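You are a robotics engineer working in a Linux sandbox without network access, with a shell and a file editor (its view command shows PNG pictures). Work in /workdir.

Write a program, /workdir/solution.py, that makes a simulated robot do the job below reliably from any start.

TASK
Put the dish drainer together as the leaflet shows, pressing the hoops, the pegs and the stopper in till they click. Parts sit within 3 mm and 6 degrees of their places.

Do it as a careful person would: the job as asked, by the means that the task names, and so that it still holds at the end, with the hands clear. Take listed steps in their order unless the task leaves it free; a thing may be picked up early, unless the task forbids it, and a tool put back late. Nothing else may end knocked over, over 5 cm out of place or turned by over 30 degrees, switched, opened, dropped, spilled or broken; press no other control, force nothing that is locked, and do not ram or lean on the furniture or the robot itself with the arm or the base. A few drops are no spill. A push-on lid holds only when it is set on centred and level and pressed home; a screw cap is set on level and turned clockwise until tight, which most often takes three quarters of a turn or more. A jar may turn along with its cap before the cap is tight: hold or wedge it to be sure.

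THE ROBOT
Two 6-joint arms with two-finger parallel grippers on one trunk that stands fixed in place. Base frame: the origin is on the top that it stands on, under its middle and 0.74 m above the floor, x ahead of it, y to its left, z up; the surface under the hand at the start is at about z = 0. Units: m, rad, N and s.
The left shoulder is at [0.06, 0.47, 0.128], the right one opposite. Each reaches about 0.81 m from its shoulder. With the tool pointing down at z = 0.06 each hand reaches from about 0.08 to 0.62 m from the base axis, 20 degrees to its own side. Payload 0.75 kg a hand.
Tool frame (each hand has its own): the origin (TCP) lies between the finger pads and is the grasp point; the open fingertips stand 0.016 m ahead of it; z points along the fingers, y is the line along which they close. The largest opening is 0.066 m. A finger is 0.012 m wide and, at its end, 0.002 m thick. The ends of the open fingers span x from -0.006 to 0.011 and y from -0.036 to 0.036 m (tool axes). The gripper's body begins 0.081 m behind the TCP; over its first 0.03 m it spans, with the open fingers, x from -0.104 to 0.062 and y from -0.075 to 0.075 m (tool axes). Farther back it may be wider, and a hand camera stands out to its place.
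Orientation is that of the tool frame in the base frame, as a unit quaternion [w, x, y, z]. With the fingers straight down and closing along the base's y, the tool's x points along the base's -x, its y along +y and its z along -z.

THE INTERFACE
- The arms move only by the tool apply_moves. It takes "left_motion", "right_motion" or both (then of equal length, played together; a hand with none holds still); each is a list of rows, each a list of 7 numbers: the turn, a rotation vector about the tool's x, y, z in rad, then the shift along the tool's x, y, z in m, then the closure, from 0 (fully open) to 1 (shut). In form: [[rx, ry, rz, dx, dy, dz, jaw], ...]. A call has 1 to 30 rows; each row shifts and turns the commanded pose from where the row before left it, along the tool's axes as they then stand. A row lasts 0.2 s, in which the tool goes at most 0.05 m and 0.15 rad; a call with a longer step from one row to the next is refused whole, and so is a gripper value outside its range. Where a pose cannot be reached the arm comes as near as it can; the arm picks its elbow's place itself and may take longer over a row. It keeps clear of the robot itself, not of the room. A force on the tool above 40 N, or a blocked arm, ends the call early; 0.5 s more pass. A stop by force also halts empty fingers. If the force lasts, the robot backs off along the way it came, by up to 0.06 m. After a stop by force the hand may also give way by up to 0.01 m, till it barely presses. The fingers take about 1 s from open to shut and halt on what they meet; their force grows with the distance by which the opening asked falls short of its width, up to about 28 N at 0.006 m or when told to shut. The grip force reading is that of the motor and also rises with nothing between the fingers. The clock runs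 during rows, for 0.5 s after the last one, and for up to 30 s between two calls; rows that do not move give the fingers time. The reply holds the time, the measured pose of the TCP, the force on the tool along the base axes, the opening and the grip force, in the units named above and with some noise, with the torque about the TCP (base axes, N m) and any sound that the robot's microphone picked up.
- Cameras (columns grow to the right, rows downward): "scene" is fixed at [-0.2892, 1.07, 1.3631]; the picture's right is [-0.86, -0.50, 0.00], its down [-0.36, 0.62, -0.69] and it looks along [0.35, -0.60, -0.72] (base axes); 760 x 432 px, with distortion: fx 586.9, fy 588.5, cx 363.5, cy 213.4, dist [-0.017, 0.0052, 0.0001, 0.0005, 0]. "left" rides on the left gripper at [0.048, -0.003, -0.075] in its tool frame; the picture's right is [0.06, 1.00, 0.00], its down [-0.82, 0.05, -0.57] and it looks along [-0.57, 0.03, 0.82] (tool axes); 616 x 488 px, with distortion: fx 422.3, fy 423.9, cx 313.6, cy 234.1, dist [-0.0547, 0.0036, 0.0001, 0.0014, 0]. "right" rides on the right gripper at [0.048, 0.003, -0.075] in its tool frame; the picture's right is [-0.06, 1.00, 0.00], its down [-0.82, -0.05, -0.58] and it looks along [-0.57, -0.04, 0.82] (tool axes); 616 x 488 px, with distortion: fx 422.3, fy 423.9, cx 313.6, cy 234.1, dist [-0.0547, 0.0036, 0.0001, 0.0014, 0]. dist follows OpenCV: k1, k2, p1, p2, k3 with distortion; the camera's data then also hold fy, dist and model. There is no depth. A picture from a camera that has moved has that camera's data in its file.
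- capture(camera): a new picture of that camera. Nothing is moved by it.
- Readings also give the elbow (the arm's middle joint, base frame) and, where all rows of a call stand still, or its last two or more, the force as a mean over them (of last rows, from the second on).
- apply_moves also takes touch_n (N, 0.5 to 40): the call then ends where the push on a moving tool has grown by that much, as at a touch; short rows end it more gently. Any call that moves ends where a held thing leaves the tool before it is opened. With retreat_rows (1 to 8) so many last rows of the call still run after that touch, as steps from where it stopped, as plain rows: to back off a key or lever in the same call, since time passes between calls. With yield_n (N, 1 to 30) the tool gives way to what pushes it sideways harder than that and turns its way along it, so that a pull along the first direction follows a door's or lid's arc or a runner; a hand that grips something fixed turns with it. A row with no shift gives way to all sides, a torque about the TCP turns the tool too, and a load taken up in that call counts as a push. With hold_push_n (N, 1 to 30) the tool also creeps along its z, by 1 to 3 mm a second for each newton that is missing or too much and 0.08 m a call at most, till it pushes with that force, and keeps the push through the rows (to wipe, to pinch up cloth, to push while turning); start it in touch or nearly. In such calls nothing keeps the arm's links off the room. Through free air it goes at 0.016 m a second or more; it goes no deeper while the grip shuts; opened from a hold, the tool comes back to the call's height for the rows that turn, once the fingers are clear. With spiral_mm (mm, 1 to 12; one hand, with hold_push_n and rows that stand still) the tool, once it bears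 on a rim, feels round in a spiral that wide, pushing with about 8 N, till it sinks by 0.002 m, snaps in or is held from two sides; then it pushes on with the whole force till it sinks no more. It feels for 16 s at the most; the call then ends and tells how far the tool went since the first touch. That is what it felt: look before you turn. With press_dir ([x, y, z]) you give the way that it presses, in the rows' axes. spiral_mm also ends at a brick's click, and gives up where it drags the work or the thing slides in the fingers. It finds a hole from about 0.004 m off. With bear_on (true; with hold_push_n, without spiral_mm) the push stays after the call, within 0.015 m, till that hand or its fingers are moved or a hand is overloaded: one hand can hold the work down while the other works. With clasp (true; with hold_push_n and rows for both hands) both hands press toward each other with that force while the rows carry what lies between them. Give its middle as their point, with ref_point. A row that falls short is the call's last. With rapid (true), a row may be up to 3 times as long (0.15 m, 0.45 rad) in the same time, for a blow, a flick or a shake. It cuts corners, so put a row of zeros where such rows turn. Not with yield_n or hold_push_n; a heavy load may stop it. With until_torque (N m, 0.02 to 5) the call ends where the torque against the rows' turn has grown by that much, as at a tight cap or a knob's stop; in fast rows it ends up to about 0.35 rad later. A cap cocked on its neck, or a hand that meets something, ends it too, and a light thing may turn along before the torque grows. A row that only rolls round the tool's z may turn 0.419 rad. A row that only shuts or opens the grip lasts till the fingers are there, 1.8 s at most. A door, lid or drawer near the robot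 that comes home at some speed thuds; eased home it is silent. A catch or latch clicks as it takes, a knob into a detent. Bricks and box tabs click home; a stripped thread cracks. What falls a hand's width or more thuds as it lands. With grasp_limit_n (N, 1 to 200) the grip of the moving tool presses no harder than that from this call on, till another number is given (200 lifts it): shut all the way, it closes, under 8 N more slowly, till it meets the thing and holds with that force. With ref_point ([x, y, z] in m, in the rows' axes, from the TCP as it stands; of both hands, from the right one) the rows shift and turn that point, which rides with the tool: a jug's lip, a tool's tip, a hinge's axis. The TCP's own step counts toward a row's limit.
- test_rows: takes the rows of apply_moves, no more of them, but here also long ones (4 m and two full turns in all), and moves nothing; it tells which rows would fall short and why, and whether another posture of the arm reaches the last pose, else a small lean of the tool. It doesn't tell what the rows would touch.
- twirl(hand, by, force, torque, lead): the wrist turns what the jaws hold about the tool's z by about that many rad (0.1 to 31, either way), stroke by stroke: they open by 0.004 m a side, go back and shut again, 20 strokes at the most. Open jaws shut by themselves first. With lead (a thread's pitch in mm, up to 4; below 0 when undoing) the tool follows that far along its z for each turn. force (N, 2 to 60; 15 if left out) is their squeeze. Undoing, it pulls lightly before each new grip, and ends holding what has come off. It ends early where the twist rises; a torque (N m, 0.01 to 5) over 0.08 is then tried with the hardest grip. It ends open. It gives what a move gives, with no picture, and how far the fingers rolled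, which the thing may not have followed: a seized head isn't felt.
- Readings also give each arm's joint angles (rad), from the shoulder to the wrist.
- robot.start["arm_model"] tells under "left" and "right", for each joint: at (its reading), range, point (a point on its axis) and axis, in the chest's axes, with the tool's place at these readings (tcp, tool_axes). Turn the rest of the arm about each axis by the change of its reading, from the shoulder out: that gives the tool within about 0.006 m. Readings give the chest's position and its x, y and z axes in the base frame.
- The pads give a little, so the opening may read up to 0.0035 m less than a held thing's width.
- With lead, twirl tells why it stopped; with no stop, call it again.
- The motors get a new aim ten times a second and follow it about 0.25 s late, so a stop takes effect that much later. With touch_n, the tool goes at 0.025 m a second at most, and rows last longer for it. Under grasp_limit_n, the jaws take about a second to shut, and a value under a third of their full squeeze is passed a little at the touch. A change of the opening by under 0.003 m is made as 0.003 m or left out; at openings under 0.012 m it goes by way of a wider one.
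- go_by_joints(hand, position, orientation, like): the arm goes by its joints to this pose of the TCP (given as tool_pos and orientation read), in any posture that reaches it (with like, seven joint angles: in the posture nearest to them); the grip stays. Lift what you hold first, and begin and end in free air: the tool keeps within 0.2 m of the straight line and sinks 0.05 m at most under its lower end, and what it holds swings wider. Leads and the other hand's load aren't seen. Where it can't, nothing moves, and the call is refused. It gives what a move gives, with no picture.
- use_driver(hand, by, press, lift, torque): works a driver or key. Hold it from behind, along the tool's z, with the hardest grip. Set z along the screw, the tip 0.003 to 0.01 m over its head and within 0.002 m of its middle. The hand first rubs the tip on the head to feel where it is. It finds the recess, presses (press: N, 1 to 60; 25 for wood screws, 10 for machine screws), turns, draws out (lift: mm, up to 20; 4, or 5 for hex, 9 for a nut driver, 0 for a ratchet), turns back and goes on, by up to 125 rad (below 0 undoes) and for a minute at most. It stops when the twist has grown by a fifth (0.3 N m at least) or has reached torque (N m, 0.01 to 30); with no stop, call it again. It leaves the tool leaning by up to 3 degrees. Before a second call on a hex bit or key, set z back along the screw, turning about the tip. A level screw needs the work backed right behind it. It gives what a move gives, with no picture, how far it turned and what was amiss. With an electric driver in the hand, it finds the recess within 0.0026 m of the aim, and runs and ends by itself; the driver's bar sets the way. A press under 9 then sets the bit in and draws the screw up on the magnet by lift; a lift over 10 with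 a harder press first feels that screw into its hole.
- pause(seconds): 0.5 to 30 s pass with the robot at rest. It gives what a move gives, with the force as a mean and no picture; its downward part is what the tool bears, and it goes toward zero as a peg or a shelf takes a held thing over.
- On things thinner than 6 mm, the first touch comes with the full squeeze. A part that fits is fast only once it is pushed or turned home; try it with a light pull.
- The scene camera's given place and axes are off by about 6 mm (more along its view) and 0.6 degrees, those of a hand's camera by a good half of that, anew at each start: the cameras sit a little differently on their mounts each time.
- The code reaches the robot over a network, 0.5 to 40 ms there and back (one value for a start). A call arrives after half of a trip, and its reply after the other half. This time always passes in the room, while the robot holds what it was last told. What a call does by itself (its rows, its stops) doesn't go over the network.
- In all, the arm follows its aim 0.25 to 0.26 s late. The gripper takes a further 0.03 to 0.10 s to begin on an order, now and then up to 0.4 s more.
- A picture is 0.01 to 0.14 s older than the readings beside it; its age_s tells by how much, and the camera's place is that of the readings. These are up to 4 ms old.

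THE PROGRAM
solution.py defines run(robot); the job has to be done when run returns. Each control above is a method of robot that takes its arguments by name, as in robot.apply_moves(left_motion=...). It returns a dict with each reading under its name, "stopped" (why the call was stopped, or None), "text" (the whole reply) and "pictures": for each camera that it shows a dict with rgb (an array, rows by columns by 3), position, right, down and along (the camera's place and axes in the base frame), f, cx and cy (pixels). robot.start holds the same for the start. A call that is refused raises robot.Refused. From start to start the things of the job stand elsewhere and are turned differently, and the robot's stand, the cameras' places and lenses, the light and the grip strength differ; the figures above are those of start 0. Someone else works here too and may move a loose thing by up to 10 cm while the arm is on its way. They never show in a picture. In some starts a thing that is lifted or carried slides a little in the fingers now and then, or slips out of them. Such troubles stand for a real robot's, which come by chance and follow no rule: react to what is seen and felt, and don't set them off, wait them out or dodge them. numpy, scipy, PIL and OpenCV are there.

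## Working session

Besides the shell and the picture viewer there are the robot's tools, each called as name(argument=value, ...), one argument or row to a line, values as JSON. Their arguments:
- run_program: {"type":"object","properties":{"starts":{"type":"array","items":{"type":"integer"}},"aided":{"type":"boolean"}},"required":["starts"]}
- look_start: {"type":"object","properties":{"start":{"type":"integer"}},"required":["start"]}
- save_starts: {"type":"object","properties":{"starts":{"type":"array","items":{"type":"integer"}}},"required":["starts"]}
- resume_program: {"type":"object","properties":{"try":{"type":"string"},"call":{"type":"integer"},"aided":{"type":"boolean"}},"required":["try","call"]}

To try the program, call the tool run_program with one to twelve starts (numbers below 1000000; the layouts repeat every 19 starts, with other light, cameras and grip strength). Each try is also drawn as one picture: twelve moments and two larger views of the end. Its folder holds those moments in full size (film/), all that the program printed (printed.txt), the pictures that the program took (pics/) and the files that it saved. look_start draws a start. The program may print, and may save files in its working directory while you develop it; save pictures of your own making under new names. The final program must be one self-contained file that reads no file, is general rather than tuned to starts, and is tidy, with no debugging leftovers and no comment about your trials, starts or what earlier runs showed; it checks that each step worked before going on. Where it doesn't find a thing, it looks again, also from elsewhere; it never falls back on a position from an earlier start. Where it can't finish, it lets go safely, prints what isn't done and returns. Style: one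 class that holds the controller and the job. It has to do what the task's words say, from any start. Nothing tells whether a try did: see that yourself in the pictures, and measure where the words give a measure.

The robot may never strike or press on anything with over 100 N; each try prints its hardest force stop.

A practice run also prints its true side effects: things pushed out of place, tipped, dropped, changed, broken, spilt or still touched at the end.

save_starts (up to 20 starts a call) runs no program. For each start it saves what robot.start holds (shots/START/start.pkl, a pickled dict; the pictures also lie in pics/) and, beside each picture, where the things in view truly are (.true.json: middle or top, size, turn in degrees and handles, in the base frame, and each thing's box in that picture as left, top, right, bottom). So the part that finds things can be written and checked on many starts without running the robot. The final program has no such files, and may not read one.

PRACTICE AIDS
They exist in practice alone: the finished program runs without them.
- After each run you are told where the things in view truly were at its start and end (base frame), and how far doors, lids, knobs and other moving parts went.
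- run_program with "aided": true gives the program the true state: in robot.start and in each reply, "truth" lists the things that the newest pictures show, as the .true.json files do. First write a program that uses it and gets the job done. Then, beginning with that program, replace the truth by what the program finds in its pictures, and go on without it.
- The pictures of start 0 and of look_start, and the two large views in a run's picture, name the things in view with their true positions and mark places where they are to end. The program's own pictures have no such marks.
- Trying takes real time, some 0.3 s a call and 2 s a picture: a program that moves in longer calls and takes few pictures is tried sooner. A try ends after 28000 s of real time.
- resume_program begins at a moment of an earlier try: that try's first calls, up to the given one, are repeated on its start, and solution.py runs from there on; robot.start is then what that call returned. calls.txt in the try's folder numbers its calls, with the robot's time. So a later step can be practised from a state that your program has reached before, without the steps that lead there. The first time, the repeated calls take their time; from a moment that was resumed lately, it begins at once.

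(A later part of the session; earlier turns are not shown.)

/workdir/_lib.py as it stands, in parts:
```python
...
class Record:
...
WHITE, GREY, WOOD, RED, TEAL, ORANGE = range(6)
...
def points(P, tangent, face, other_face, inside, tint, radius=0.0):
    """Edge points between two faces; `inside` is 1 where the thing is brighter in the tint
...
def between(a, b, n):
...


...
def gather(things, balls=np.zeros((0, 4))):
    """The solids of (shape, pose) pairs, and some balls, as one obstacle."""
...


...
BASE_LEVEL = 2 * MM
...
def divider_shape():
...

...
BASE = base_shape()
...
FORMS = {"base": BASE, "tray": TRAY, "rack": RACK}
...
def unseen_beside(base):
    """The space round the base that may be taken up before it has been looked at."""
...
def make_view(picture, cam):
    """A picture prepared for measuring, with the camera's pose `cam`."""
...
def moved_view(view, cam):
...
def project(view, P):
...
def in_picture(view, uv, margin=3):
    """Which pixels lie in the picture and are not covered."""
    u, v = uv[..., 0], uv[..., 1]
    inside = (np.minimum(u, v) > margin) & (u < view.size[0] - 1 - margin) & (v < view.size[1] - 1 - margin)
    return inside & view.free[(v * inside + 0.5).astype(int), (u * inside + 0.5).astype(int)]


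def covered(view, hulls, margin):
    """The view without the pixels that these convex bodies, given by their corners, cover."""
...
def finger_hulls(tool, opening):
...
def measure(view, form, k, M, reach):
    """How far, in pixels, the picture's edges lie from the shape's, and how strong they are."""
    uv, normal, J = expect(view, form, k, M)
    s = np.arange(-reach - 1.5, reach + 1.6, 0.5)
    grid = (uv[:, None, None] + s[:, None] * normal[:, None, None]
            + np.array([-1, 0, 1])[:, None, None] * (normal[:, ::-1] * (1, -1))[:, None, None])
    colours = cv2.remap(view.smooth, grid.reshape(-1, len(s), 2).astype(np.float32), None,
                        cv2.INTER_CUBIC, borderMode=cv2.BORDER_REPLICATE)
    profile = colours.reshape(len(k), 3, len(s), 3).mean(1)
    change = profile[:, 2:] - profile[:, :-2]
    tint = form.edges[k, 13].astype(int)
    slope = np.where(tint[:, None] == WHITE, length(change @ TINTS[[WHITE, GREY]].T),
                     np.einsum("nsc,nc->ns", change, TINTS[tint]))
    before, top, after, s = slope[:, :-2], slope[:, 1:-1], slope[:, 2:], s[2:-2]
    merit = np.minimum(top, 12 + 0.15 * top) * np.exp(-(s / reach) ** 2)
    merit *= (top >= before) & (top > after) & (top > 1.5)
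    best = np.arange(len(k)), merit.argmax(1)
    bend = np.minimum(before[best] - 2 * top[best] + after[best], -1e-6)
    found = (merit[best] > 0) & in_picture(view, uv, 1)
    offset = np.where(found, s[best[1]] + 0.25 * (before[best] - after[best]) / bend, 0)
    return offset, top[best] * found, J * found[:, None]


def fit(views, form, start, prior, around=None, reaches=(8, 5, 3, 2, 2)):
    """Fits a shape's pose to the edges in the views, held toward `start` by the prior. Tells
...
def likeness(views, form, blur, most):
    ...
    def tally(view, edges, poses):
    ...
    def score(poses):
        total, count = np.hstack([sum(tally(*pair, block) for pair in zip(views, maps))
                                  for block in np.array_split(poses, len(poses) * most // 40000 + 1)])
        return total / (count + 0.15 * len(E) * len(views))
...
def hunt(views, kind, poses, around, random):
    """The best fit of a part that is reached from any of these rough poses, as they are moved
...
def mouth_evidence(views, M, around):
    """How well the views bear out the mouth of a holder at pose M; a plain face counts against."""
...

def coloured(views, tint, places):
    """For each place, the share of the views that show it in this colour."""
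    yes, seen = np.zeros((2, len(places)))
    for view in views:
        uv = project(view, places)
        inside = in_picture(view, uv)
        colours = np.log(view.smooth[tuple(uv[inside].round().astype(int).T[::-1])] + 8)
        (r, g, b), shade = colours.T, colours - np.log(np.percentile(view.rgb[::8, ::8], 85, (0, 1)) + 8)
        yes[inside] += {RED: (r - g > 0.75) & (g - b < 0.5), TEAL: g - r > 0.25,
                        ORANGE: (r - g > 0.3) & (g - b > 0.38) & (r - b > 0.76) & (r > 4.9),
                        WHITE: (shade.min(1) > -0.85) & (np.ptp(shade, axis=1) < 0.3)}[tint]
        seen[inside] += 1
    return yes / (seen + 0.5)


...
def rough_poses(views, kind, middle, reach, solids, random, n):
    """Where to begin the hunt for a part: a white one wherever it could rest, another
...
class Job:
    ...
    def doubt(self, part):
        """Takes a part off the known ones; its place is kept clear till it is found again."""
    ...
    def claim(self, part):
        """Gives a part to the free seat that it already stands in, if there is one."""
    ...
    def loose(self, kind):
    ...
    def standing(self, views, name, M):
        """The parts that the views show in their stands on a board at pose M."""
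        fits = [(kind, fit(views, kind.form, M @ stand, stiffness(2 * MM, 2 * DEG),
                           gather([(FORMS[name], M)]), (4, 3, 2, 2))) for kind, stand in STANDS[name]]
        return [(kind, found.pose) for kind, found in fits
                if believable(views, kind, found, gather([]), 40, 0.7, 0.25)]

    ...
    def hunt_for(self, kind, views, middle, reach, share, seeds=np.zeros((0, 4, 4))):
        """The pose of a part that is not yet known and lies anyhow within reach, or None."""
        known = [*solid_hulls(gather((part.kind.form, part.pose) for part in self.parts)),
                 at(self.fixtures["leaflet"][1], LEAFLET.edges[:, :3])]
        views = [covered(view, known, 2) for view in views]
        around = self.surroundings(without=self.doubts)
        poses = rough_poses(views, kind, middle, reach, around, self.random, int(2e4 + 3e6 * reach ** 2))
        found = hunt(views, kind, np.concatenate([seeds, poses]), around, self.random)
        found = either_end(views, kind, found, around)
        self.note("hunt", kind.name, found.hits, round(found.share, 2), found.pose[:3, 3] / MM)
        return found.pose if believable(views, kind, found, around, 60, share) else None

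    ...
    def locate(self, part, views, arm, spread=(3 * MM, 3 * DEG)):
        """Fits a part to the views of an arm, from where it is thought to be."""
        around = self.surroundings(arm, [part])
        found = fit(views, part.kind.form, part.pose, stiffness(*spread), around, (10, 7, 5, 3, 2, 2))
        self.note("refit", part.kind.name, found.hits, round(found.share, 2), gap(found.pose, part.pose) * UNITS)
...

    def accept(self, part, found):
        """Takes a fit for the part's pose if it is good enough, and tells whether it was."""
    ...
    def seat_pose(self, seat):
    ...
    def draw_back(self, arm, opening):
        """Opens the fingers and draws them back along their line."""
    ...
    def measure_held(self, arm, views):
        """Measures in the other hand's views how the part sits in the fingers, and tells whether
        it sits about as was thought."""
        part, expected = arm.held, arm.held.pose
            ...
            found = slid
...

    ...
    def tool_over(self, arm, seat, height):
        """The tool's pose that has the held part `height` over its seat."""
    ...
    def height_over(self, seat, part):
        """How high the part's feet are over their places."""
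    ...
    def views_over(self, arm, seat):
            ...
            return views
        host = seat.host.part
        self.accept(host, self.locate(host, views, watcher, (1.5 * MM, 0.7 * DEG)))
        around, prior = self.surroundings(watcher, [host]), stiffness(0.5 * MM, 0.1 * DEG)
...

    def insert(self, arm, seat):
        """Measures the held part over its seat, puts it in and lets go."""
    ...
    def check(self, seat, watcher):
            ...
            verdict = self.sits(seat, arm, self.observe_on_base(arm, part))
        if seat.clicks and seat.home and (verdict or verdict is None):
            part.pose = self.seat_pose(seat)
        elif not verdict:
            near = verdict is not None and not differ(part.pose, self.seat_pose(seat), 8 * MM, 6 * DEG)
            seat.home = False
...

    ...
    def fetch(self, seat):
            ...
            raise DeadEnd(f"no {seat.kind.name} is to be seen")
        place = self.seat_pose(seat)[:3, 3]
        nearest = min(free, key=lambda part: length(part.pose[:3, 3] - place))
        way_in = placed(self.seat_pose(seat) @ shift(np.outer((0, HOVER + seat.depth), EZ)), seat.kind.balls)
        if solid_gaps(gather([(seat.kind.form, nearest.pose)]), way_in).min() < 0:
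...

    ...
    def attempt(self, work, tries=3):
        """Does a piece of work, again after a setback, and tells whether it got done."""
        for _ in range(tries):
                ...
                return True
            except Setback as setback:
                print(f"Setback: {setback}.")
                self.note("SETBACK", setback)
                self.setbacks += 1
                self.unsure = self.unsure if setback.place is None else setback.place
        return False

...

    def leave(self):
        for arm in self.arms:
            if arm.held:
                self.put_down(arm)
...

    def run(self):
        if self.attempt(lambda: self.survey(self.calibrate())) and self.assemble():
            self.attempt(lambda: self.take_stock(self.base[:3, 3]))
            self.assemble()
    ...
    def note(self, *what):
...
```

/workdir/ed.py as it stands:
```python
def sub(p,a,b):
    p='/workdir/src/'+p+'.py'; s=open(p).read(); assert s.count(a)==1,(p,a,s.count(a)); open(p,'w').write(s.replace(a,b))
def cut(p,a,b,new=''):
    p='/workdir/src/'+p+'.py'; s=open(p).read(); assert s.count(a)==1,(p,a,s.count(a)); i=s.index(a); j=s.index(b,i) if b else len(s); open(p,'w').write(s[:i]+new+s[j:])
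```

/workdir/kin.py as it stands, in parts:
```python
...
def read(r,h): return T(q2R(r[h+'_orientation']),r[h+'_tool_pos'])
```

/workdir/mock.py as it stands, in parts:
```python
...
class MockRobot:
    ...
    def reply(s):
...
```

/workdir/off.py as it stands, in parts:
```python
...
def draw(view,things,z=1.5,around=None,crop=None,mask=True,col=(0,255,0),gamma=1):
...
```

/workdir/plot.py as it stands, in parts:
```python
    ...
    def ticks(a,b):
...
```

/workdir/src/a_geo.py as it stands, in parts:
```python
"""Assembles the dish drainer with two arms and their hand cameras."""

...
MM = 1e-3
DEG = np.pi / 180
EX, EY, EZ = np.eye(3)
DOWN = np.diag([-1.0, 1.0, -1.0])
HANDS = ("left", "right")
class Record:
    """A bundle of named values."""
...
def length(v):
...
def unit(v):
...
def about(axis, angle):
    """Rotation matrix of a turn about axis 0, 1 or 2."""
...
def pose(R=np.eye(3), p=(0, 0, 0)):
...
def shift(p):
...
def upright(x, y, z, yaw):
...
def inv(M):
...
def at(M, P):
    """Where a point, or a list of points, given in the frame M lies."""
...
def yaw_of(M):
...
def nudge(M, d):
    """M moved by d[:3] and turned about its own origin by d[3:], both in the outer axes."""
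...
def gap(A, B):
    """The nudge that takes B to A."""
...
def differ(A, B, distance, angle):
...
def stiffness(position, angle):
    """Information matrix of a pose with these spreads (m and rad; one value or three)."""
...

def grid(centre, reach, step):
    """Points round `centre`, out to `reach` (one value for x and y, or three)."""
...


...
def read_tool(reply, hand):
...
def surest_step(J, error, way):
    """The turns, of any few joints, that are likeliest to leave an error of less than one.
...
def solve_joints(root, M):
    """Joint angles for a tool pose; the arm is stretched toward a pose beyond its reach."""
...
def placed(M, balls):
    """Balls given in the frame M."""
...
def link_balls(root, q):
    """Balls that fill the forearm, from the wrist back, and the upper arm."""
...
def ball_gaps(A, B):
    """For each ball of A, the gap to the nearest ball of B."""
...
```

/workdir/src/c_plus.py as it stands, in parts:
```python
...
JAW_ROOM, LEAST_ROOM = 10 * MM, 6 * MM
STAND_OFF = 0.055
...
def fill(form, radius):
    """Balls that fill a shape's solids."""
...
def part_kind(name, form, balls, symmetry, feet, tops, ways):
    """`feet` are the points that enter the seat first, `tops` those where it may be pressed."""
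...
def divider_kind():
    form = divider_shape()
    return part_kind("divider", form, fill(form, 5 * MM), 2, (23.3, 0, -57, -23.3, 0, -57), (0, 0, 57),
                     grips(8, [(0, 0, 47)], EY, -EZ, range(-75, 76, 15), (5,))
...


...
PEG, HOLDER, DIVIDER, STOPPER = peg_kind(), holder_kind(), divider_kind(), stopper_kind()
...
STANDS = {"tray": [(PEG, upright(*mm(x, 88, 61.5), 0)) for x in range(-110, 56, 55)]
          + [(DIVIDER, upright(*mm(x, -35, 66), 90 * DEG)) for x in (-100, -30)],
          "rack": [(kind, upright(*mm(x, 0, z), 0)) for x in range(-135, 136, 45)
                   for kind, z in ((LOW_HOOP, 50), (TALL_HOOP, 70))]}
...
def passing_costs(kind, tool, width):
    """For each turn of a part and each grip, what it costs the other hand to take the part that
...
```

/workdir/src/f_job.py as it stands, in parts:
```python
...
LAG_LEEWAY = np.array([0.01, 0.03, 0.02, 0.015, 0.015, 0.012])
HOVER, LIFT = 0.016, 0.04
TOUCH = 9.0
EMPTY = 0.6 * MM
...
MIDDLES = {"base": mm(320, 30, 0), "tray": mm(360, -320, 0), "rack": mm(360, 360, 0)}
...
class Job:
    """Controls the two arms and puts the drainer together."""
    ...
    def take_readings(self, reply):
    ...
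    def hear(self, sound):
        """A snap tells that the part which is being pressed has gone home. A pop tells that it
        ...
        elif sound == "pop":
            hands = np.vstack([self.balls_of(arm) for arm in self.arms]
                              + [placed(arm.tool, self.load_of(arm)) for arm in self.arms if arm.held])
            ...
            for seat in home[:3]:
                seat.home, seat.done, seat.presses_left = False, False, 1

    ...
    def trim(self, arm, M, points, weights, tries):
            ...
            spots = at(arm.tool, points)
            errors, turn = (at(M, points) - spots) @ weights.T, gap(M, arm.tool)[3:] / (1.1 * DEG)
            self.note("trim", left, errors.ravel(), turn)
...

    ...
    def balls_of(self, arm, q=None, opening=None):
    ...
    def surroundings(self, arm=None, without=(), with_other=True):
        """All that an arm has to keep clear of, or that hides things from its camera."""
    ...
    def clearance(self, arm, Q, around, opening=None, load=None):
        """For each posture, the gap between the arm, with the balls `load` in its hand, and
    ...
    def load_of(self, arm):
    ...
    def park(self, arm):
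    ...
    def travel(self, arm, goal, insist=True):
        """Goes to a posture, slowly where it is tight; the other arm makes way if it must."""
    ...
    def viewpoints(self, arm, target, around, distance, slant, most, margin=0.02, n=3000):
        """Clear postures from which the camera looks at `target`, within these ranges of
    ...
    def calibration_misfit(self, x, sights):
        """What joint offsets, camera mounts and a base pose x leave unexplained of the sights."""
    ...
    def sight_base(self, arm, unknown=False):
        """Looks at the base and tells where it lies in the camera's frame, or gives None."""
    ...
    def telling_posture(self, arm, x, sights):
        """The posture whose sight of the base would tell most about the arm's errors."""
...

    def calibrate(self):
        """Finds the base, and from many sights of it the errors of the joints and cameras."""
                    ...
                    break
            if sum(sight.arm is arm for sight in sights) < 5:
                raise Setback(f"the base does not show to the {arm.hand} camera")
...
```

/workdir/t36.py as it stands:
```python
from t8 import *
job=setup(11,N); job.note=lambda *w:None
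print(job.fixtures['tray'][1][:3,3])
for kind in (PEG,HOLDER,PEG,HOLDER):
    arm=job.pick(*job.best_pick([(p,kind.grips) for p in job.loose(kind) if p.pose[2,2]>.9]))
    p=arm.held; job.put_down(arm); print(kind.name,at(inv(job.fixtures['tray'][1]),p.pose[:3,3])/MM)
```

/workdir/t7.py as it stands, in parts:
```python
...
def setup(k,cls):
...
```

```bash
cd /workdir && cat > final.py <<'EOF'
import glob,re,ast
s=''.join(open(f).read() for f in sorted(glob.glob('/workdir/src/*.py')) if 'z_dev' not in f)
out=[l for l in s.split('\n') if not re.match(r'\s*(if [^:]*: )?self\.note\(',l) and not l.strip().startswith(('self.now =','UNITS ='))]
s='\n'.join(out).rstrip('\n')+'\n\n\ndef run(robot):\n    Job(robot).run()\n'
tree=ast.parse(s); assert 'note(' not in s and 'UNITS' not in s
open('/workdir/final_build.py','w').write(s)
if __name__=='__main__':
    print(len(s.split('\n')),'lines')
    for i,l in enumerate(s.split('\n'),1):
        if len(l)>100 or l!=l.rstrip(): print(i,len(l),l)
    names=[n.id for n in ast.walk(tree) if isinstance(n,ast.Name) and isinstance(n.ctx,ast.Load)]+[n.attr for n in ast.walk(tree) if isinstance(n,ast.Attribute) and isinstance(n.ctx,ast.Load)]
    for n in ast.walk(tree):
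        if isinstance(n,ast.FunctionDef):
            if n.name not in names and n.name!='__init__': print('unused def',n.name)
            loads={m.id for m in ast.walk(n) if isinstance(m,ast.Name) and isinstance(m.ctx,ast.Load)}
            for v in ({m.id for m in ast.walk(n) if isinstance(m,ast.Name) and isinstance(m.ctx,ast.Store)}|{a.arg for a in n.args.args})-loads-{'_'}: print('unused in',n.name,v)
        if isinstance(n,(ast.Import,ast.ImportFrom)):
            for a in n.names:
                if (a.asname or a.name) not in names: print('unused import',a.name)
        if isinstance(n,ast.Attribute) and isinstance(n.ctx,ast.Store) and n.attr not in names: print('unused attr',n.attr)
        if isinstance(n,ast.Call) and getattr(n.func,'id','')=='Record':
            for k in n.keywords:
                if k.arg and k.arg not in names: print('unused field',k.arg)
    for n in tree.body:
        if isinstance(n,ast.Assign):
            for m in ast.walk(n.targets[0]):
                if isinstance(m,ast.Name) and m.id not in names: print('unused global',m.id)
EOF
python3 final.py
```

```text
2337 lines
204 103     doubt = np.linalg.slogdet(spread)[1] + np.einsum("ni,nij,nj->n", left, np.linalg.inv(spread), left)
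525 103             items += points(between(axis - rim, axis + rim, 12), way, x * EX, y * EY, 1, WHITE, corner)
555 104         items += points(between(a, b, 30), unit(b - a), np.cross(unit(b - a), lean[:3, 0]), 0, 1, WHITE)
675 109     skin = np.union1d(np.argmax(outward @ balls[:, :3].T, 1), np.linspace(0, len(balls) - 1, 12).astype(int))
718 103     return part_kind("divider", form, fill(form, 5 * MM), 2, (23.3, 0, -57, -23.3, 0, -57), (0, 0, 57),
846 108     inside = (np.minimum(u, v) > margin) & (u < view.size[0] - 1 - margin) & (v < view.size[1] - 1 - margin)
967 103     E = form.edges[np.unique(np.linspace(0, len(form.edges) - 1, most).astype(int))].astype(np.float32)
990 102                                   for block in np.array_split(poses, len(poses) * most // 40000 + 1)])
1034 106             poses = moved.reshape(16, -1, 4, 4)[score(moved).reshape(16, -1).argmax(0), range(len(poses))]
1042 104     return sum(np.sum((measure(view, HOLDER.form, k, M, 2)[1] > 8) - 0.3) for view, k in seen if len(k))
1050 102     turned = mouth_evidence(views, other.pose, around) > mouth_evidence(views, found.pose, around) + 5
1051 105     marks = {key: max(vars(found)[key], vars(other)[key]) for key in ("shown", "hits", "share", "merit")}
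1062 105         (r, g, b), shade = colours.T, colours - np.log(np.percentile(view.rgb[::8, ::8], 85, (0, 1)) + 8)
1074 104         shows = (np.sum(unit(view.cam[:3, 3] - P) * out, -1) > 0.2) & in_picture(view, project(view, P))
1085 101     heights = np.zeros((np.ptp(spots[:, :2], axis=0) // cell + 0.21 // cell).astype(int), np.float32)
1125 101     return poses[(poses[:, 2] @ np.c_[kind.skin[:, :3], np.ones(len(kind.skin))].T).min(1) > -8 * MM]
1222 103                               + [placed(arm.tool, self.load_of(arm)) for arm in self.arms if arm.held])
1224 103             home.sort(key=lambda seat: ball_gaps(placed(seat.part.pose, seat.kind.balls), hands).min())
1259 106                 raise Setback(f"the {arm.hand} arm was stopped: {self.reply['stopped']}", arm.tool[:3, 3])
1267 105             lag = np.select([way > 0, way < 0], [risen, fallen], lag.clip(risen - 0.006, fallen + 0.006))
1300 116                 step = surest_step(np.vstack([share * weights @ each[:3] for each in J] + [J[0][3:] / (1.1 * DEG)]),
1409 101         ticks = np.r_[ticks[:-1], ticks[-1] - 0.35 * ticks[0], ticks[-1] - 0.1 * ticks[0], ticks[-1]]
1419 107         arm.view = view = covered(make_view(picture, tool @ arm.mount), finger_hulls(tool, arm.opening), 5)
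1430 112         R = back @ DOWN @ about(2, draw(-np.pi, np.pi, n)) @ about(0, -(12 if arm.opening > 0.04 else 19) * DEG)
1529 102         return [moved_view(sight.view, self.base @ inv(sight.base)) for sight in sights if sight.view]
1576 102                 if length(seated - at(part.pose, body)).max(1).min() < (6 if seat.clicks else 3) * MM:
1582 110         return [seat.kind for seat in self.seats].count(kind) - [part.kind for part in self.parts].count(kind)
1593 106             self.fixtures[name] = FORMS[name], max(ways, key=lambda M: len(self.standing(views, name, M)))
1614 102                            gather([(FORMS[name], M)]), (4, 3, 2, 2))) for kind, stand in STANDS[name]]
1640 105         poses = rough_poses(views, kind, middle, reach, around, self.random, int(2e4 + 3e6 * reach ** 2))
1794 102         found = fit(views, part.kind.form, part.pose, stiffness(*spread), around, (10, 7, 5, 3, 2, 2))
1813 101         Q = solve_joints(arm.root, np.array([held, held @ shift(-0.02 * EZ), shift(rise * EZ) @ held,
1842 102         passing = np.array([passing_costs(kind, *grip).min(0) for grip in zip(own.tools, own.widths)])
1844 101             costs = {arm.hand: np.minimum(direct[arm.hand], (passing + costs[arm.other.hand]).min(1))
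1881 104         give, take = solve_joints(giver.root, M @ own @ back), solve_joints(taker.root, M @ tool @ back)
1887 101             links = [ball_gaps(link_balls(a.root, A[0, i]), self.balls_of(b, B[0, i], opening)).min()
1906 106         gaps = np.array([self.clearance(arm, Q, self.surroundings(arm), each).min() for each in openings])
2028 103             swung = hunt(views, part.kind, nudge(arm.tool, swings) @ part.in_hand, around, self.random)
2044 103                 self.travel(arm, solve_joints(arm.root, self.tool_over(arm, seat, seat.depth + HOVER)))
2063 106         return at(inv(self.seat_pose(seat)) @ part.pose, part.kind.feet.mean(0))[2] - part.kind.feet[0, 2]
2151 106                 part.pose = self.seat_pose(seat) @ shift(np.clip(self.height_over(seat, part), 0, 1) * EZ)
2185 101             self.accept(seat.host.part, self.locate(seat.host.part, views, arm, (1 * MM, 0.5 * DEG)))
2202 103             near = verdict is not None and not differ(part.pose, self.seat_pose(seat), 8 * MM, 6 * DEG)
2223 109         way_in = placed(self.seat_pose(seat) @ shift(np.outer((0, HOVER + seat.depth), EZ)), seat.kind.balls)
unused in lags self
unused in balls_of self
unused in load_of self
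unused in stations self
unused in standing self
unused in anchor self
```

```bash
cd /workdir && mkdir -p old/c10b && cp src/*.py old/c10b/ && cat > /tmp/e1.py <<'EOF'
from ed import *
sub('a_geo','''"""Assembles the dish drainer with two arms and their hand cameras."""''','''"""Puts the dish drainer together with two arms and their hand cameras.

Shapes of the kit are fitted to the edges in the pictures. Many sights of the drainer's base
first tell where it stands and how far off the joints and cameras are. Then, in the leaflet's
order, one hand takes up a part, passing it to the other if it needs a better grip, and holds it
over its seat, where the free hand's camera measures it. The part is let down by feel, pressed
till it clicks and checked by eye. After a setback the table is looked over and the step redone.
"""''')
sub('a_geo','''    doubt = np.linalg.slogdet(spread)[1] + np.einsum("ni,nij,nj->n", left, np.linalg.inv(spread), left)
    return steps[doubt.argmin()]''','''    misfit = np.einsum("ni,nij,nj->n", left, np.linalg.inv(spread), left)
    return steps[np.argmin(np.linalg.slogdet(spread)[1] + misfit)]''')
sub('c_parts','''            items += points(between(axis - rim, axis + rim, 12), way, x * EX, y * EY, 1, WHITE, corner)''','''            items += points(between(axis - rim, axis + rim, 12), way, x * EX, y * EY, 1, WHITE,
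                            corner)''')
sub('c_parts','''        items += points(between(a, b, 30), unit(b - a), np.cross(unit(b - a), lean[:3, 0]), 0, 1, WHITE)''','''        along = unit(b - a)
        items += points(between(a, b, 30), along, np.cross(along, lean[:3, 0]), 0, 1, WHITE)''')
sub('c_plus','''    skin = np.union1d(np.argmax(outward @ balls[:, :3].T, 1), np.linspace(0, len(balls) - 1, 12).astype(int))''','''    skin = np.union1d(np.argmax(outward @ balls[:, :3].T, 1), evenly(len(balls), 12))''')
sub('a_geo','''def grid(centre''','''def evenly(total, most):
    """At most so many numbers, spread evenly over range(total)."""
    return np.unique(np.linspace(0, total - 1, most).astype(int))


def grid(centre''')
sub('c_plus','''    form = divider_shape()
    return part_kind("divider", form, fill(form, 5 * MM), 2, (23.3, 0, -57, -23.3, 0, -57), (0, 0, 57),''','''    form, feet = divider_shape(), (23.3, 0, -57, -23.3, 0, -57)
    return part_kind("divider", form, fill(form, 5 * MM), 2, feet, (0, 0, 57),''')
sub('d_vision','''    u, v = uv[..., 0], uv[..., 1]
    inside = (np.minimum(u, v) > margin) & (u < view.size[0] - 1 - margin) & (v < view.size[1] - 1 - margin)''','''    u, v, (width, height) = uv[..., 0], uv[..., 1], view.size
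    inside = (np.minimum(u, v) > margin) & (u < width - 1 - margin) & (v < height - 1 - margin)''')
sub('d_vision','''form.edges[np.unique(np.linspace(0, len(form.edges) - 1, most).astype(int))]''','''form.edges[evenly(len(form.edges), most)]''')
sub('d_vision','''        total, count = np.hstack([sum(tally(*pair, block) for pair in zip(views, maps))
                                  for block in np.array_split(poses, len(poses) * most // 40000 + 1)])''','''        blocks = np.array_split(poses, len(poses) * most // 40000 + 1)
        total, count = np.hstack([sum(tally(*pair, block) for pair in zip(views, maps))
                                  for block in blocks])''')
sub('d_vision','''            poses = moved.reshape(16, -1, 4, 4)[score(moved).reshape(16, -1).argmax(0), range(len(poses))]''','''            best = score(moved).reshape(16, -1).argmax(0)
            poses = moved.reshape(16, -1, 4, 4)[best, range(len(poses))]''')
sub('d_vision','''    return sum(np.sum((measure(view, HOLDER.form, k, M, 2)[1] > 8) - 0.3) for view, k in seen if len(k))''','''    return sum(np.sum((measure(view, HOLDER.form, k, M, 2)[1] > 8) - 0.3)
               for view, k in seen if len(k))''')
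cut('d_vision','''    turned = mouth_evidence''','''

def coloured''','''    kept, turned = (mouth_evidence(views, each.pose, around) for each in (found, other))
    marks = {key: max(getattr(found, key), getattr(other, key))
             for key in ("shown", "hits", "share", "merit")}
    return Record(pose=other.pose if turned > kept + 5 else found.pose, **marks)
''')
sub('d_vision','''        (r, g, b), shade = colours.T, colours - np.log(np.percentile(view.rgb[::8, ::8], 85, (0, 1)) + 8)''','''        shade = colours - np.log(np.percentile(view.rgb[::8, ::8], 85, (0, 1)) + 8)
        r, g, b = colours.T''')
sub('d_vision','''        shows = (np.sum(unit(view.cam[:3, 3] - P) * out, -1) > 0.2) & in_picture(view, project(view, P))''','''        facing = np.sum(unit(view.cam[:3, 3] - P) * out, -1) > 0.2
        shows = facing & in_picture(view, project(view, P))''')
sub('d_vision','''    heights = np.zeros((np.ptp(spots[:, :2], axis=0) // cell + 0.21 // cell).astype(int), np.float32)''','''    size = np.ptp(spots[:, :2], axis=0) // cell + 0.21 // cell
    heights = np.zeros(size.astype(int), np.float32)''')
sub('d_vision','''    return poses[(poses[:, 2] @ np.c_[kind.skin[:, :3], np.ones(len(kind.skin))].T).min(1) > -8 * MM]''','''    lowest = poses[:, 2, 3] + np.min(poses[:, 2, :3] @ kind.skin[:, :3].T, 1)
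    return poses[lowest > -8 * MM]''')
sub('d_vision','''    grid = (uv[:, None, None] + s[:, None] * normal[:, None, None]
            + np.array([-1, 0, 1])[:, None, None] * (normal[:, ::-1] * (1, -1))[:, None, None])
    colours = cv2.remap(view.smooth, grid.reshape''','''    lines = (uv[:, None, None] + s[:, None] * normal[:, None, None]
             + np.array([-1, 0, 1])[:, None, None] * (normal[:, ::-1] * (1, -1))[:, None, None])
    colours = cv2.remap(view.smooth, lines.reshape''')
cut('f_job','''            hands = np.vstack([self.balls_of(arm)''','''                seat.home, seat.done, seat.presses_left''','''            loads = [placed(arm.tool, self.load_of(arm)) for arm in self.arms if arm.held]
            hands = np.vstack([self.balls_of(arm) for arm in self.arms] + loads)
            gaps = {seat: ball_gaps(placed(seat.part.pose, seat.kind.balls), hands).min()
                    for seat in self.seats if seat.clicks and seat.home and seat.part}
            for seat in sorted(gaps, key=gaps.get)[:3]:
''')
sub('f_job','''{self.reply['stopped']}", arm.tool[:3, 3])''','''{self.reply['stopped']}",
                              arm.tool[:3, 3])''')
sub('f_job','''            lag = np.select([way > 0, way < 0], [risen, fallen], lag.clip(risen - 0.006, fallen + 0.006))''','''            lag = np.select([way > 0, way < 0], [risen, fallen],
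                            lag.clip(risen - 0.006, fallen + 0.006))''')
sub('f_job','''                step = surest_step(np.vstack([share * weights @ each[:3] for each in J] + [J[0][3:] / (1.1 * DEG)]),
                                   np.r_[share * errors.ravel(), turn], arm.way)''','''                rows = [share * weights @ each[:3] for each in J] + [J[0][3:] / TRIM_ANGLE]
                step = surest_step(np.vstack(rows), np.r_[share * errors.ravel(), turn], arm.way)''')
sub('f_job','gap(M, arm.tool)[3:] / (1.1 * DEG)','gap(M, arm.tool)[3:] / TRIM_ANGLE')
sub('f_job','HOVER, LIFT = 0.016, 0.04\n','TRIM_ANGLE = 1.1 * DEG\nHOVER, LIFT = 0.016, 0.04\n')
sub('f_job','''ticks[-1] - 0.35 * ticks[0], ticks[-1] - 0.1 * ticks[0], ticks[-1]]''','''ticks[-1] - ticks[0] * np.array([0.35, 0.1, 0])]''')
sub('f_job','''        arm.view = view = covered(make_view(picture, tool @ arm.mount), finger_hulls(tool, arm.opening), 5)
        view.given, view.given_mount = given, inv(read_tool(self.reply, arm.hand)) @ given
''','''        view = covered(make_view(picture, tool @ arm.mount), finger_hulls(tool, arm.opening), 5)
        view.given, view.given_mount = given, inv(read_tool(self.reply, arm.hand)) @ given
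        arm.view = view
''')
sub('f_job','''        R = back @ DOWN @ about(2, draw(-np.pi, np.pi, n)) @ about(0, -(12 if arm.opening > 0.04 else 19) * DEG)''','''        past_fingers = about(0, -(12 if arm.opening > 0.04 else 19) * DEG)
        R = back @ DOWN @ about(2, draw(-np.pi, np.pi, n)) @ past_fingers''')
sub('f_job','''        return [moved_view(sight.view, self.base @ inv(sight.base)) for sight in sights if sight.view]''','''        return [moved_view(sight.view, self.base @ inv(sight.base))
                for sight in sights if sight.view]''')
cut('f_job','''    def calibrate(self):''','''            if sum(sight.arm is arm for''','''    def learn_from(self, sights, x):
        """Refines x, the base's place and the arms' errors, with the newest of the sights, puts
        it to use and gives it."""
        arm = sights[-1].arm
        mounts = np.array([sight.mount for sight in sights if sight.arm is arm])
        arm.given_mount = nudge(mounts[0], gap(mounts, mounts[0]).mean(0))
        for loss in ("soft_l1", "cauchy"):
            x = least_squares(self.calibration_misfit, x, args=(sights,), x_scale=0.01,
                              loss=loss, f_scale=3).x
        for each, errors in zip(self.arms, x[3:].reshape(2, 18)):
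            each.offsets, each.mount = errors[:6], nudge(each.given_mount, errors[6:12])
            each.root = nudge(each.given_root, errors[12:])
        self.fixtures["base"] = BASE, upright(x[0], x[1], BASE_LEVEL, x[2])
        self.fixtures["unseen"] = unseen_beside(self.base), np.eye(4)
        self.take_readings(self.reply)
        self.note("calibrate", arm.hand, len(mounts), x, self.calibration_misfit(x, sights))
        return x

    def calibrate(self):
        """Finds the base, and from many sights of it the errors of the joints and cameras.
        Gives some of the views."""
        sights, x = [], np.zeros(39)
        for arm in self.arms:
            self.park(arm.other)
            lost, count = True, 0
            for _ in range(18):
                if lost:
                    Q = self.viewpoints(arm, MIDDLES["base"], self.surroundings(arm), (0.36, 0.44),
                                        (0, 35 * DEG), 40, 0.04)
                    self.travel(arm, Q[0])
                else:
                    self.travel(arm, self.telling_posture(arm, x, sights))
                sight = self.sight_base(arm, lost and not sights)
                lost = sight is None
                if lost:
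                    continue
                if not sights:
                    x[:3] = *sight.pose[:2, 3], yaw_of(sight.pose)
                sight.view = None if len(sights) % 2 else sight.view
                sights.append(sight)
                x, count = self.learn_from(sights, x), count + 1
                if count == 9:
                    break
''')
sub('f_job','if sum(sight.arm is arm for sight in sights) < 5:','if count < 5:')
sub('g_find','''                if length(seated - at(part.pose, body)).max(1).min() < (6 if seat.clicks else 3) * MM:''','''                off = length(seated - at(part.pose, body)).max(1).min()
                if off < (6 if seat.clicks else 3) * MM:''')
sub('g_find','''        return [seat.kind for seat in self.seats].count(kind) - [part.kind for part in self.parts].count(kind)''','''        return (sum(seat.kind is kind for seat in self.seats)
                - sum(part.kind is kind for part in self.parts))''')
sub('g_find','''            self.fixtures[name] = FORMS[name], max(ways, key=lambda M: len(self.standing(views, name, M)))''','''            best = max(ways, key=lambda M: len(self.standing(views, name, M)))
            self.fixtures[name] = FORMS[name], best''')
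sub('g_find','''        fits = [(kind, fit(views, kind.form, M @ stand, stiffness(2 * MM, 2 * DEG),
                           gather([(FORMS[name], M)]), (4, 3, 2, 2))) for kind, stand in STANDS[name]]''','''        prior, board = stiffness(2 * MM, 2 * DEG), gather([(FORMS[name], M)])
        fits = [(kind, fit(views, kind.form, M @ stand, prior, board, (4, 3, 2, 2)))
                for kind, stand in STANDS[name]]''')
sub('g_find','''        around = self.surroundings(without=self.doubts)
        poses = rough_poses(views, kind, middle, reach, around, self.random, int(2e4 + 3e6 * reach ** 2))''','''        around, n = self.surroundings(without=self.doubts), int(2e4 + 3e6 * reach ** 2)
        poses = rough_poses(views, kind, middle, reach, around, self.random, n)''')
sub('g_find','''        around = self.surroundings(arm, [part])
        found = fit(views, part.kind.form, part.pose, stiffness(*spread), around, (10, 7, 5, 3, 2, 2))''','''        around, prior = self.surroundings(arm, [part]), stiffness(*spread)
        found = fit(views, part.kind.form, part.pose, prior, around, (10, 7, 5, 3, 2, 2))''')
sub('h_hands','''        Q = solve_joints(arm.root, np.array([held, held @ shift(-0.02 * EZ), shift(rise * EZ) @ held,
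                                             held @ shift(-STAND_OFF * EZ)]))''','''        near, far = held @ shift(-0.02 * EZ), held @ shift(-STAND_OFF * EZ)
        Q = solve_joints(arm.root, np.array([held, near, shift(rise * EZ) @ held, far]))''')
sub('h_hands','''        passing = np.array([passing_costs(kind, *grip).min(0) for grip in zip(own.tools, own.widths)])
        for _ in range(2):
            costs = {arm.hand: np.minimum(direct[arm.hand], (passing + costs[arm.other.hand]).min(1))
                     for arm in self.arms}''','''        passing = np.array([passing_costs(kind, tool, width).min(0)
                            for tool, width in zip(own.tools, own.widths)])
        for _ in range(2):
            costs = {hand: np.minimum(direct[hand], (passing + costs[other]).min(1))
                     for hand, other in (HANDS, HANDS[::-1])}''')
sub('h_hands','''        give, take = solve_joints(giver.root, M @ own @ back), solve_joints(taker.root, M @ tool @ back)''','''        give = solve_joints(giver.root, M @ own @ back)
        take = solve_joints(taker.root, M @ tool @ back)''')
sub('h_hands','''            links = [ball_gaps(link_balls(a.root, A[0, i]), self.balls_of(b, B[0, i], opening)).min()
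                     for a, A, b, B in ((giver, give, taker, take), (taker, take, giver, give))]''','''            q = {giver: give[0, i], taker: take[0, i]}
            links = [ball_gaps(link_balls(arm.root, q[arm]),
                               self.balls_of(arm.other, q[arm.other], opening)).min() for arm in q]''')
sub('h_hands','''        gaps = np.array([self.clearance(arm, Q, self.surroundings(arm), each).min() for each in openings])''','''        around = self.surroundings(arm)
        gaps = np.array([self.clearance(arm, Q, around, opening).min() for opening in openings])''')
sub('h_hands','''            swung = hunt(views, part.kind, nudge(arm.tool, swings) @ part.in_hand, around, self.random)''','''            poses = nudge(arm.tool, swings) @ part.in_hand
            swung = hunt(views, part.kind, poses, around, self.random)''')
sub('h_hands','''        """Measures in the other hand's views how the part sits in the fingers, and tells whether
        it sits about as was thought."""''','''        """Measures in the other hand's views how the part sits in the fingers, where it may have
        slid or swung, and tells whether it sits about as was thought."""''')
sub('h_hands','''                self.travel(arm, solve_joints(arm.root, self.tool_over(arm, seat, seat.depth + HOVER)))''','''                hover = self.tool_over(arm, seat, seat.depth + HOVER)
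                self.travel(arm, solve_joints(arm.root, hover))''')
sub('i_seat','''        return at(inv(self.seat_pose(seat)) @ part.pose, part.kind.feet.mean(0))[2] - part.kind.feet[0, 2]''','''        foot = part.kind.feet.mean(0)
        return at(inv(self.seat_pose(seat)) @ part.pose, foot)[2] - foot[2]''')
sub('i_seat','''shift(np.clip(self.height_over(seat, part), 0, 1) * EZ)
                return self.draw_back(arm, part.width + JAW_ROOM)''','''shift(max(self.height_over(seat, part), 0) * EZ)
                self.draw_back(arm, part.width + JAW_ROOM)
                return''')
sub('i_seat','''            self.accept(seat.host.part, self.locate(seat.host.part, views, arm, (1 * MM, 0.5 * DEG)))''','''            host = seat.host.part
            self.accept(host, self.locate(host, views, arm, (1 * MM, 0.5 * DEG)))''')
sub('i_seat','''        if seat.clicks and seat.home and (verdict or verdict is None):
            part.pose = self.seat_pose(seat)
        elif not verdict:
            near = verdict is not None and not differ(part.pose, self.seat_pose(seat), 8 * MM, 6 * DEG)''','''        seated = self.seat_pose(seat)
        if seat.clicks and seat.home and (verdict or verdict is None):
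            part.pose = seated
        elif not verdict:
            near = verdict is not None and not differ(part.pose, seated, 8 * MM, 6 * DEG)''')
EOF
python3 -c "import sys; sys.path.insert(0,'.'); exec(open('/tmp/e1.py').read())"; python3 final.py; sed -n '/def measure_held/,/def bring/p' final_build.py; grep -n "^$" -A2 final_build.py | head -0; python3 - <<'EOF'
import re
s=open('/workdir/final_build.py').read()
for m in re.finditer(r'\n\n\n\n|\n\n\n    |[^\n]\n    def |[^\n]\n\n(def|class) |[^\n]\n(def|class) |[^\n]\n\s*# ----',s): print(s[:m.start()].count('\n')+1,repr(s[m.start()-30:m.end()+30]))
EOF
```

```text
2387 lines
2273 109         way_in = placed(self.seat_pose(seat) @ shift(np.outer((0, HOVER + seat.depth), EZ)), seat.kind.balls)
unused in lags self
unused in balls_of self
unused in load_of self
unused in stations self
unused in standing self
unused in anchor self
    def measure_held(self, arm, views):
        """Measures in the other hand's views how the part sits in the fingers, where it may have
        slid or swung, and tells whether it sits about as was thought."""
        part, expected = arm.held, arm.held.pose
        found, pads = self.locate(part, views, arm.other), turn_onto(EZ, arm.tool[:3, 1])
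        turns = rot(np.outer(np.arange(-48, 49, 6) * DEG, pads[:, 2])) @ part.pose[:3, :3]
        places = part.pose[:3, 3] + grid(np.zeros(3), 0.042, 0.002) @ pads.T
        around = self.surroundings(arm.other, [part])
        slid = search(views, part.kind.form, turns, places, 3, stiffness(3 * MM, 3 * DEG), around)
        if slid.merit > 1.15 * found.merit:
            found = slid
        if found.share < 0.65:
            swings = self.random.normal(size=(30000, 6)) * np.repeat((12 * MM, 20 * DEG), 3)
            poses = nudge(arm.tool, swings) @ part.in_hand
            swung = hunt(views, part.kind, poses, around, self.random)
            found = swung if swung.merit > 1.5 * found.merit else found
        if not self.accept(part, found):
            raise Setback(f"the {part.kind.name} does not show in the fingers")
        return not differ(part.pose, expected, 6 * MM, 10 * DEG)

    def bring(self, arm, seat, prospects):
32 '      vars(self).update(values)\n\n\n# ----------------------------------'
36 'lpers also take stacks of them.\n\ndef mm(*values):\n    return np.arr'
137 'grid(*axes), -1).reshape(-1, 3)\n\n\n# ----------------------------------'
280 'efore[way[-1]]))\n    return way\n\n\n# ----------------------------------'
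456 'MM)]\n    return k, P[k], out[k]\n\n\n# ----------------------------------'
600 '-0.35, 0]), mm(800, 350, 300)))\n\n\n# ----------------------------------'
761 'of the holder that takes it."""\n    def seat(kind, mouth, depth, play,'
805 'sts\n    return kind.passes[key]\n\n\n# ----------------------------------'
1156 'd.tint, body).mean()) > colour)\n\n\n# ----------------------------------'
1205 'ngs(robot.start)\n\n    @property\n    def base(self):\n        return sel'
1215 'iew(picture, mount), held=None)\n\n    # ----------------------------------'
1342 '       self.set_jaws(arm, OPEN)\n\n    # ----------------------------------'
1435 ', joint) for joint in Q.T], 1))\n\n    # ----------------------------------'
1466 'to look from")\n        return Q\n\n    # ----------------------------------'
1565 ' sight in sights if sight.view]\n\n    # ----------------------------------'
1845 '@ part.pose\n        return True\n\n    # ----------------------------------'
1935 ' give[0, i]\n        return None\n\n    # ----------------------------------'
2100 't * EZ) @ inv(arm.held.in_hand)\n\n    # ----------------------------------'
2258 't, "does not sit in its place")\n\n    # ----------------------------------'
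```

```bash
cd /workdir && cat > /tmp/e1.py <<'EOF'
from ed import *
sub('i_seat','''        place = self.seat_pose(seat)[:3, 3]
        nearest = min(free, key=lambda part: length(part.pose[:3, 3] - place))
        way_in = placed(self.seat_pose(seat) @ shift(np.outer((0, HOVER + seat.depth), EZ)), seat.kind.balls)''','''        seated = self.seat_pose(seat)
        nearest = min(free, key=lambda part: length(part.pose[:3, 3] - seated[:3, 3]))
        way_in = placed(seated @ shift(np.outer((0, HOVER + seat.depth), EZ)), seat.kind.balls)''')
sub('i_seat','''        """Does a piece of work, again after a setback, and tells whether it got done."""''','''        """Does a piece of work, again after a setback or a search that came up empty, and tells
        whether it got done."""''')
sub('i_seat','''            except Setback as setback:
                print''','''            except (Setback, ValueError) as setback:
                print''')
sub('i_seat','''                self.unsure = self.unsure if setback.place is None else setback.place
''','''                if getattr(setback, "place", None) is not None:
                    self.unsure = setback.place
''')
sub('i_seat','''    def leave(self):
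''','''    def leave(self):
        """Lays down what is still held and takes the hands clear."""
''')
sub('i_seat','''    def run(self):
''','''    def run(self):
        """Does the job, looks the drainer over, mends what is amiss and reports."""
''')
EOF
python3 -c "import sys; sys.path.insert(0,'.'); exec(open('/tmp/e1.py').read())"; python3 final.py | head -3; (python3 t40.py 2>&1 | grep -v "^  " > /tmp/a.txt; python3 t35.py 014_start54 >> /tmp/a.txt 2>&1; python3 t36.py >> /tmp/a.txt 2>&1 ) & timeout 500 python3 t8.py 11 | tail -4; wait; cat /tmp/a.txt; python3 - <<'EOF'
from t8 import *
job=setup(11,N); job.note=lambda *w:None
for s in job.seats[1:5]:
    p=job.loose(PEG)[0]; p.pose=job.seat_pose(s); job.claim(p); s.home=s.done=True
job.hear('pop'); print([s.home for s in job.seats[1:5]])
EOF
```

```text
2391 lines
unused in lags self
unused in balls_of self
388 pick divider right 0.28 w8 at [-0.15  0.   52.22] tilt 15 
422 pick divider right 0.24 w8 at [-1.5  0.  52. ] tilt 0 
The drainer is put together.
463 100.11458373069763 142
459 2 True [ 23.77  -5.04  45.76  50.73 -45.07 -85.99] 7.120246648788452
464 2 False [ 24.58  -6.23  44.74 -43.03 -48.76  75.2 ] 6.55027961730957
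469 2 False [ 25.8   -5.75  44.39  48.8  -43.56 -87.16] 6.009153366088867
474 2 True [ 26.79  -5.01  43.56 -41.57 -46.15  76.7 ] 5.8678343296051025
479 2 False [ 27.19  -4.62  43.04  46.18 -41.54 -86.83] 7.14875340461731
014_start54 ['0.3mm 0deg', '0.3mm 0deg', '0.3mm 0deg'] 66s
[ 0.37 -0.28  0.  ]
put down [ 0.48 -0.2   0.06] [-0.07  0.09  0.99]
peg [111.71  77.15  60.61]
put down [ 0.43 -0.36  0.06] [ 0.06 -0.11  0.99]
holder [ 53.43 -80.01  59.5 ]
put down [ 0.33 -0.24  0.06] [-0.04  0.02  1.  ]
peg [-44.34  33.65  60.85]
put down [ 0.49 -0.28  0.06] [0.03 0.07 1.  ]
holder [113.94  -0.85  57.58]
[False, False, True, False]
```

```bash
cd /workdir && python3 final.py && cp final_build.py solution.py && wc -l solution.py && python3 -c "import ast;ast.parse(open('solution.py').read())" && grep -n "def learn_from" -A70 solution.py
```

```text
2391 lines
unused in lags self
unused in balls_of self
unused in load_of self
unused in stations self
unused in standing self
unused in anchor self
2390 solution.py
1520:    def learn_from(self, sights, x):
1521-        """Refines x, the base's place and the arms' errors, with the newest of the sights, puts
1522-        it to use and gives it."""
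1523-        arm = sights[-1].arm
1524-        mounts = np.array([sight.mount for sight in sights if sight.arm is arm])
1525-        arm.given_mount = nudge(mounts[0], gap(mounts, mounts[0]).mean(0))
1526-        for loss in ("soft_l1", "cauchy"):
1527-            x = least_squares(self.calibration_misfit, x, args=(sights,), x_scale=0.01,
1528-                              loss=loss, f_scale=3).x
1529-        for each, errors in zip(self.arms, x[3:].reshape(2, 18)):
1530-            each.offsets, each.mount = errors[:6], nudge(each.given_mount, errors[6:12])
1531-            each.root = nudge(each.given_root, errors[12:])
1532-        self.fixtures["base"] = BASE, upright(x[0], x[1], BASE_LEVEL, x[2])
1533-        self.fixtures["unseen"] = unseen_beside(self.base), np.eye(4)
1534-        self.take_readings(self.reply)
1535-        return x
1536-
1537-    def calibrate(self):
1538-        """Finds the base, and from many sights of it the errors of the joints and cameras.
1539-        Gives some of the views."""
1540-        sights, x = [], np.zeros(39)
1541-        for arm in self.arms:
1542-            self.park(arm.other)
1543-            lost, count = True, 0
1544-            for _ in range(18):
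1545-                if lost:
1546-                    Q = self.viewpoints(arm, MIDDLES["base"], self.surroundings(arm), (0.36, 0.44),
1547-                                        (0, 35 * DEG), 40, 0.04)
1548-                    self.travel(arm, Q[0])
1549-                else:
1550-                    self.travel(arm, self.telling_posture(arm, x, sights))
1551-                sight = self.sight_base(arm, lost and not sights)
1552-                lost = sight is None
1553-                if lost:
1554-                    continue
1555-                if not sights:
1556-                    x[:3] = *sight.pose[:2, 3], yaw_of(sight.pose)
1557-                sight.view = None if len(sights) % 2 else sight.view
1558-                sights.append(sight)
1559-                x, count = self.learn_from(sights, x), count + 1
1560-                if count == 9:
1561-                    break
1562-            if count < 5:
1563-                raise Setback(f"the base does not show to the {arm.hand} camera")
1564-        return [moved_view(sight.view, self.base @ inv(sight.base))
1565-                for sight in sights if sight.view]
1566-
1567-    # -------------------------------------------------------------- finding things
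1568-
1569-    def scan(self, arm, middle, reach, times):
1570-        """Pictures from above, till most of a stretch of the table has shown in a few of them."""
1571-        spots = grid(middle * (1, 1, 0) + mm(0, 0, 50), reach, 0.02)
1572-        views, shown = [], np.zeros(len(spots))
1573-        while len(views) < 3 * times and np.mean(shown >= times) < 0.88:
1574-            need = 0.4 ** shown
1575-            targets = spots[self.random.choice(len(spots), 3000, p=need / need.sum())]
1576-            Q = self.viewpoints(arm, targets, self.surroundings(arm), (0.26, 0.38), (0, 35 * DEG),
1577-                                100, 0.03)
1578-            sees = np.array([in_picture(arm.view, project(moved_view(arm.view, cam), spots), 15)
1579-                             & (length(spots - cam[:3, 3]) < 0.48)
1580-                             for cam in tool_at(arm.root, Q) @ arm.mount])
1581-            best = np.argmax(sees @ need / need.sum() - 0.15 * joint_distance(Q, arm.q))
1582-            self.travel(arm, Q[best])
1583-            views.append(self.look(arm))
1584-            shown += sees[best]
1585-        return views
1586-
1587-    def free_arm_at(self, place):
1588-        """The empty hand that is best placed to look at a place; the other makes way."""
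1589-        arm = self.left if place[1] > 0 else self.right
1590-        arm = arm.other if arm.held else arm
```

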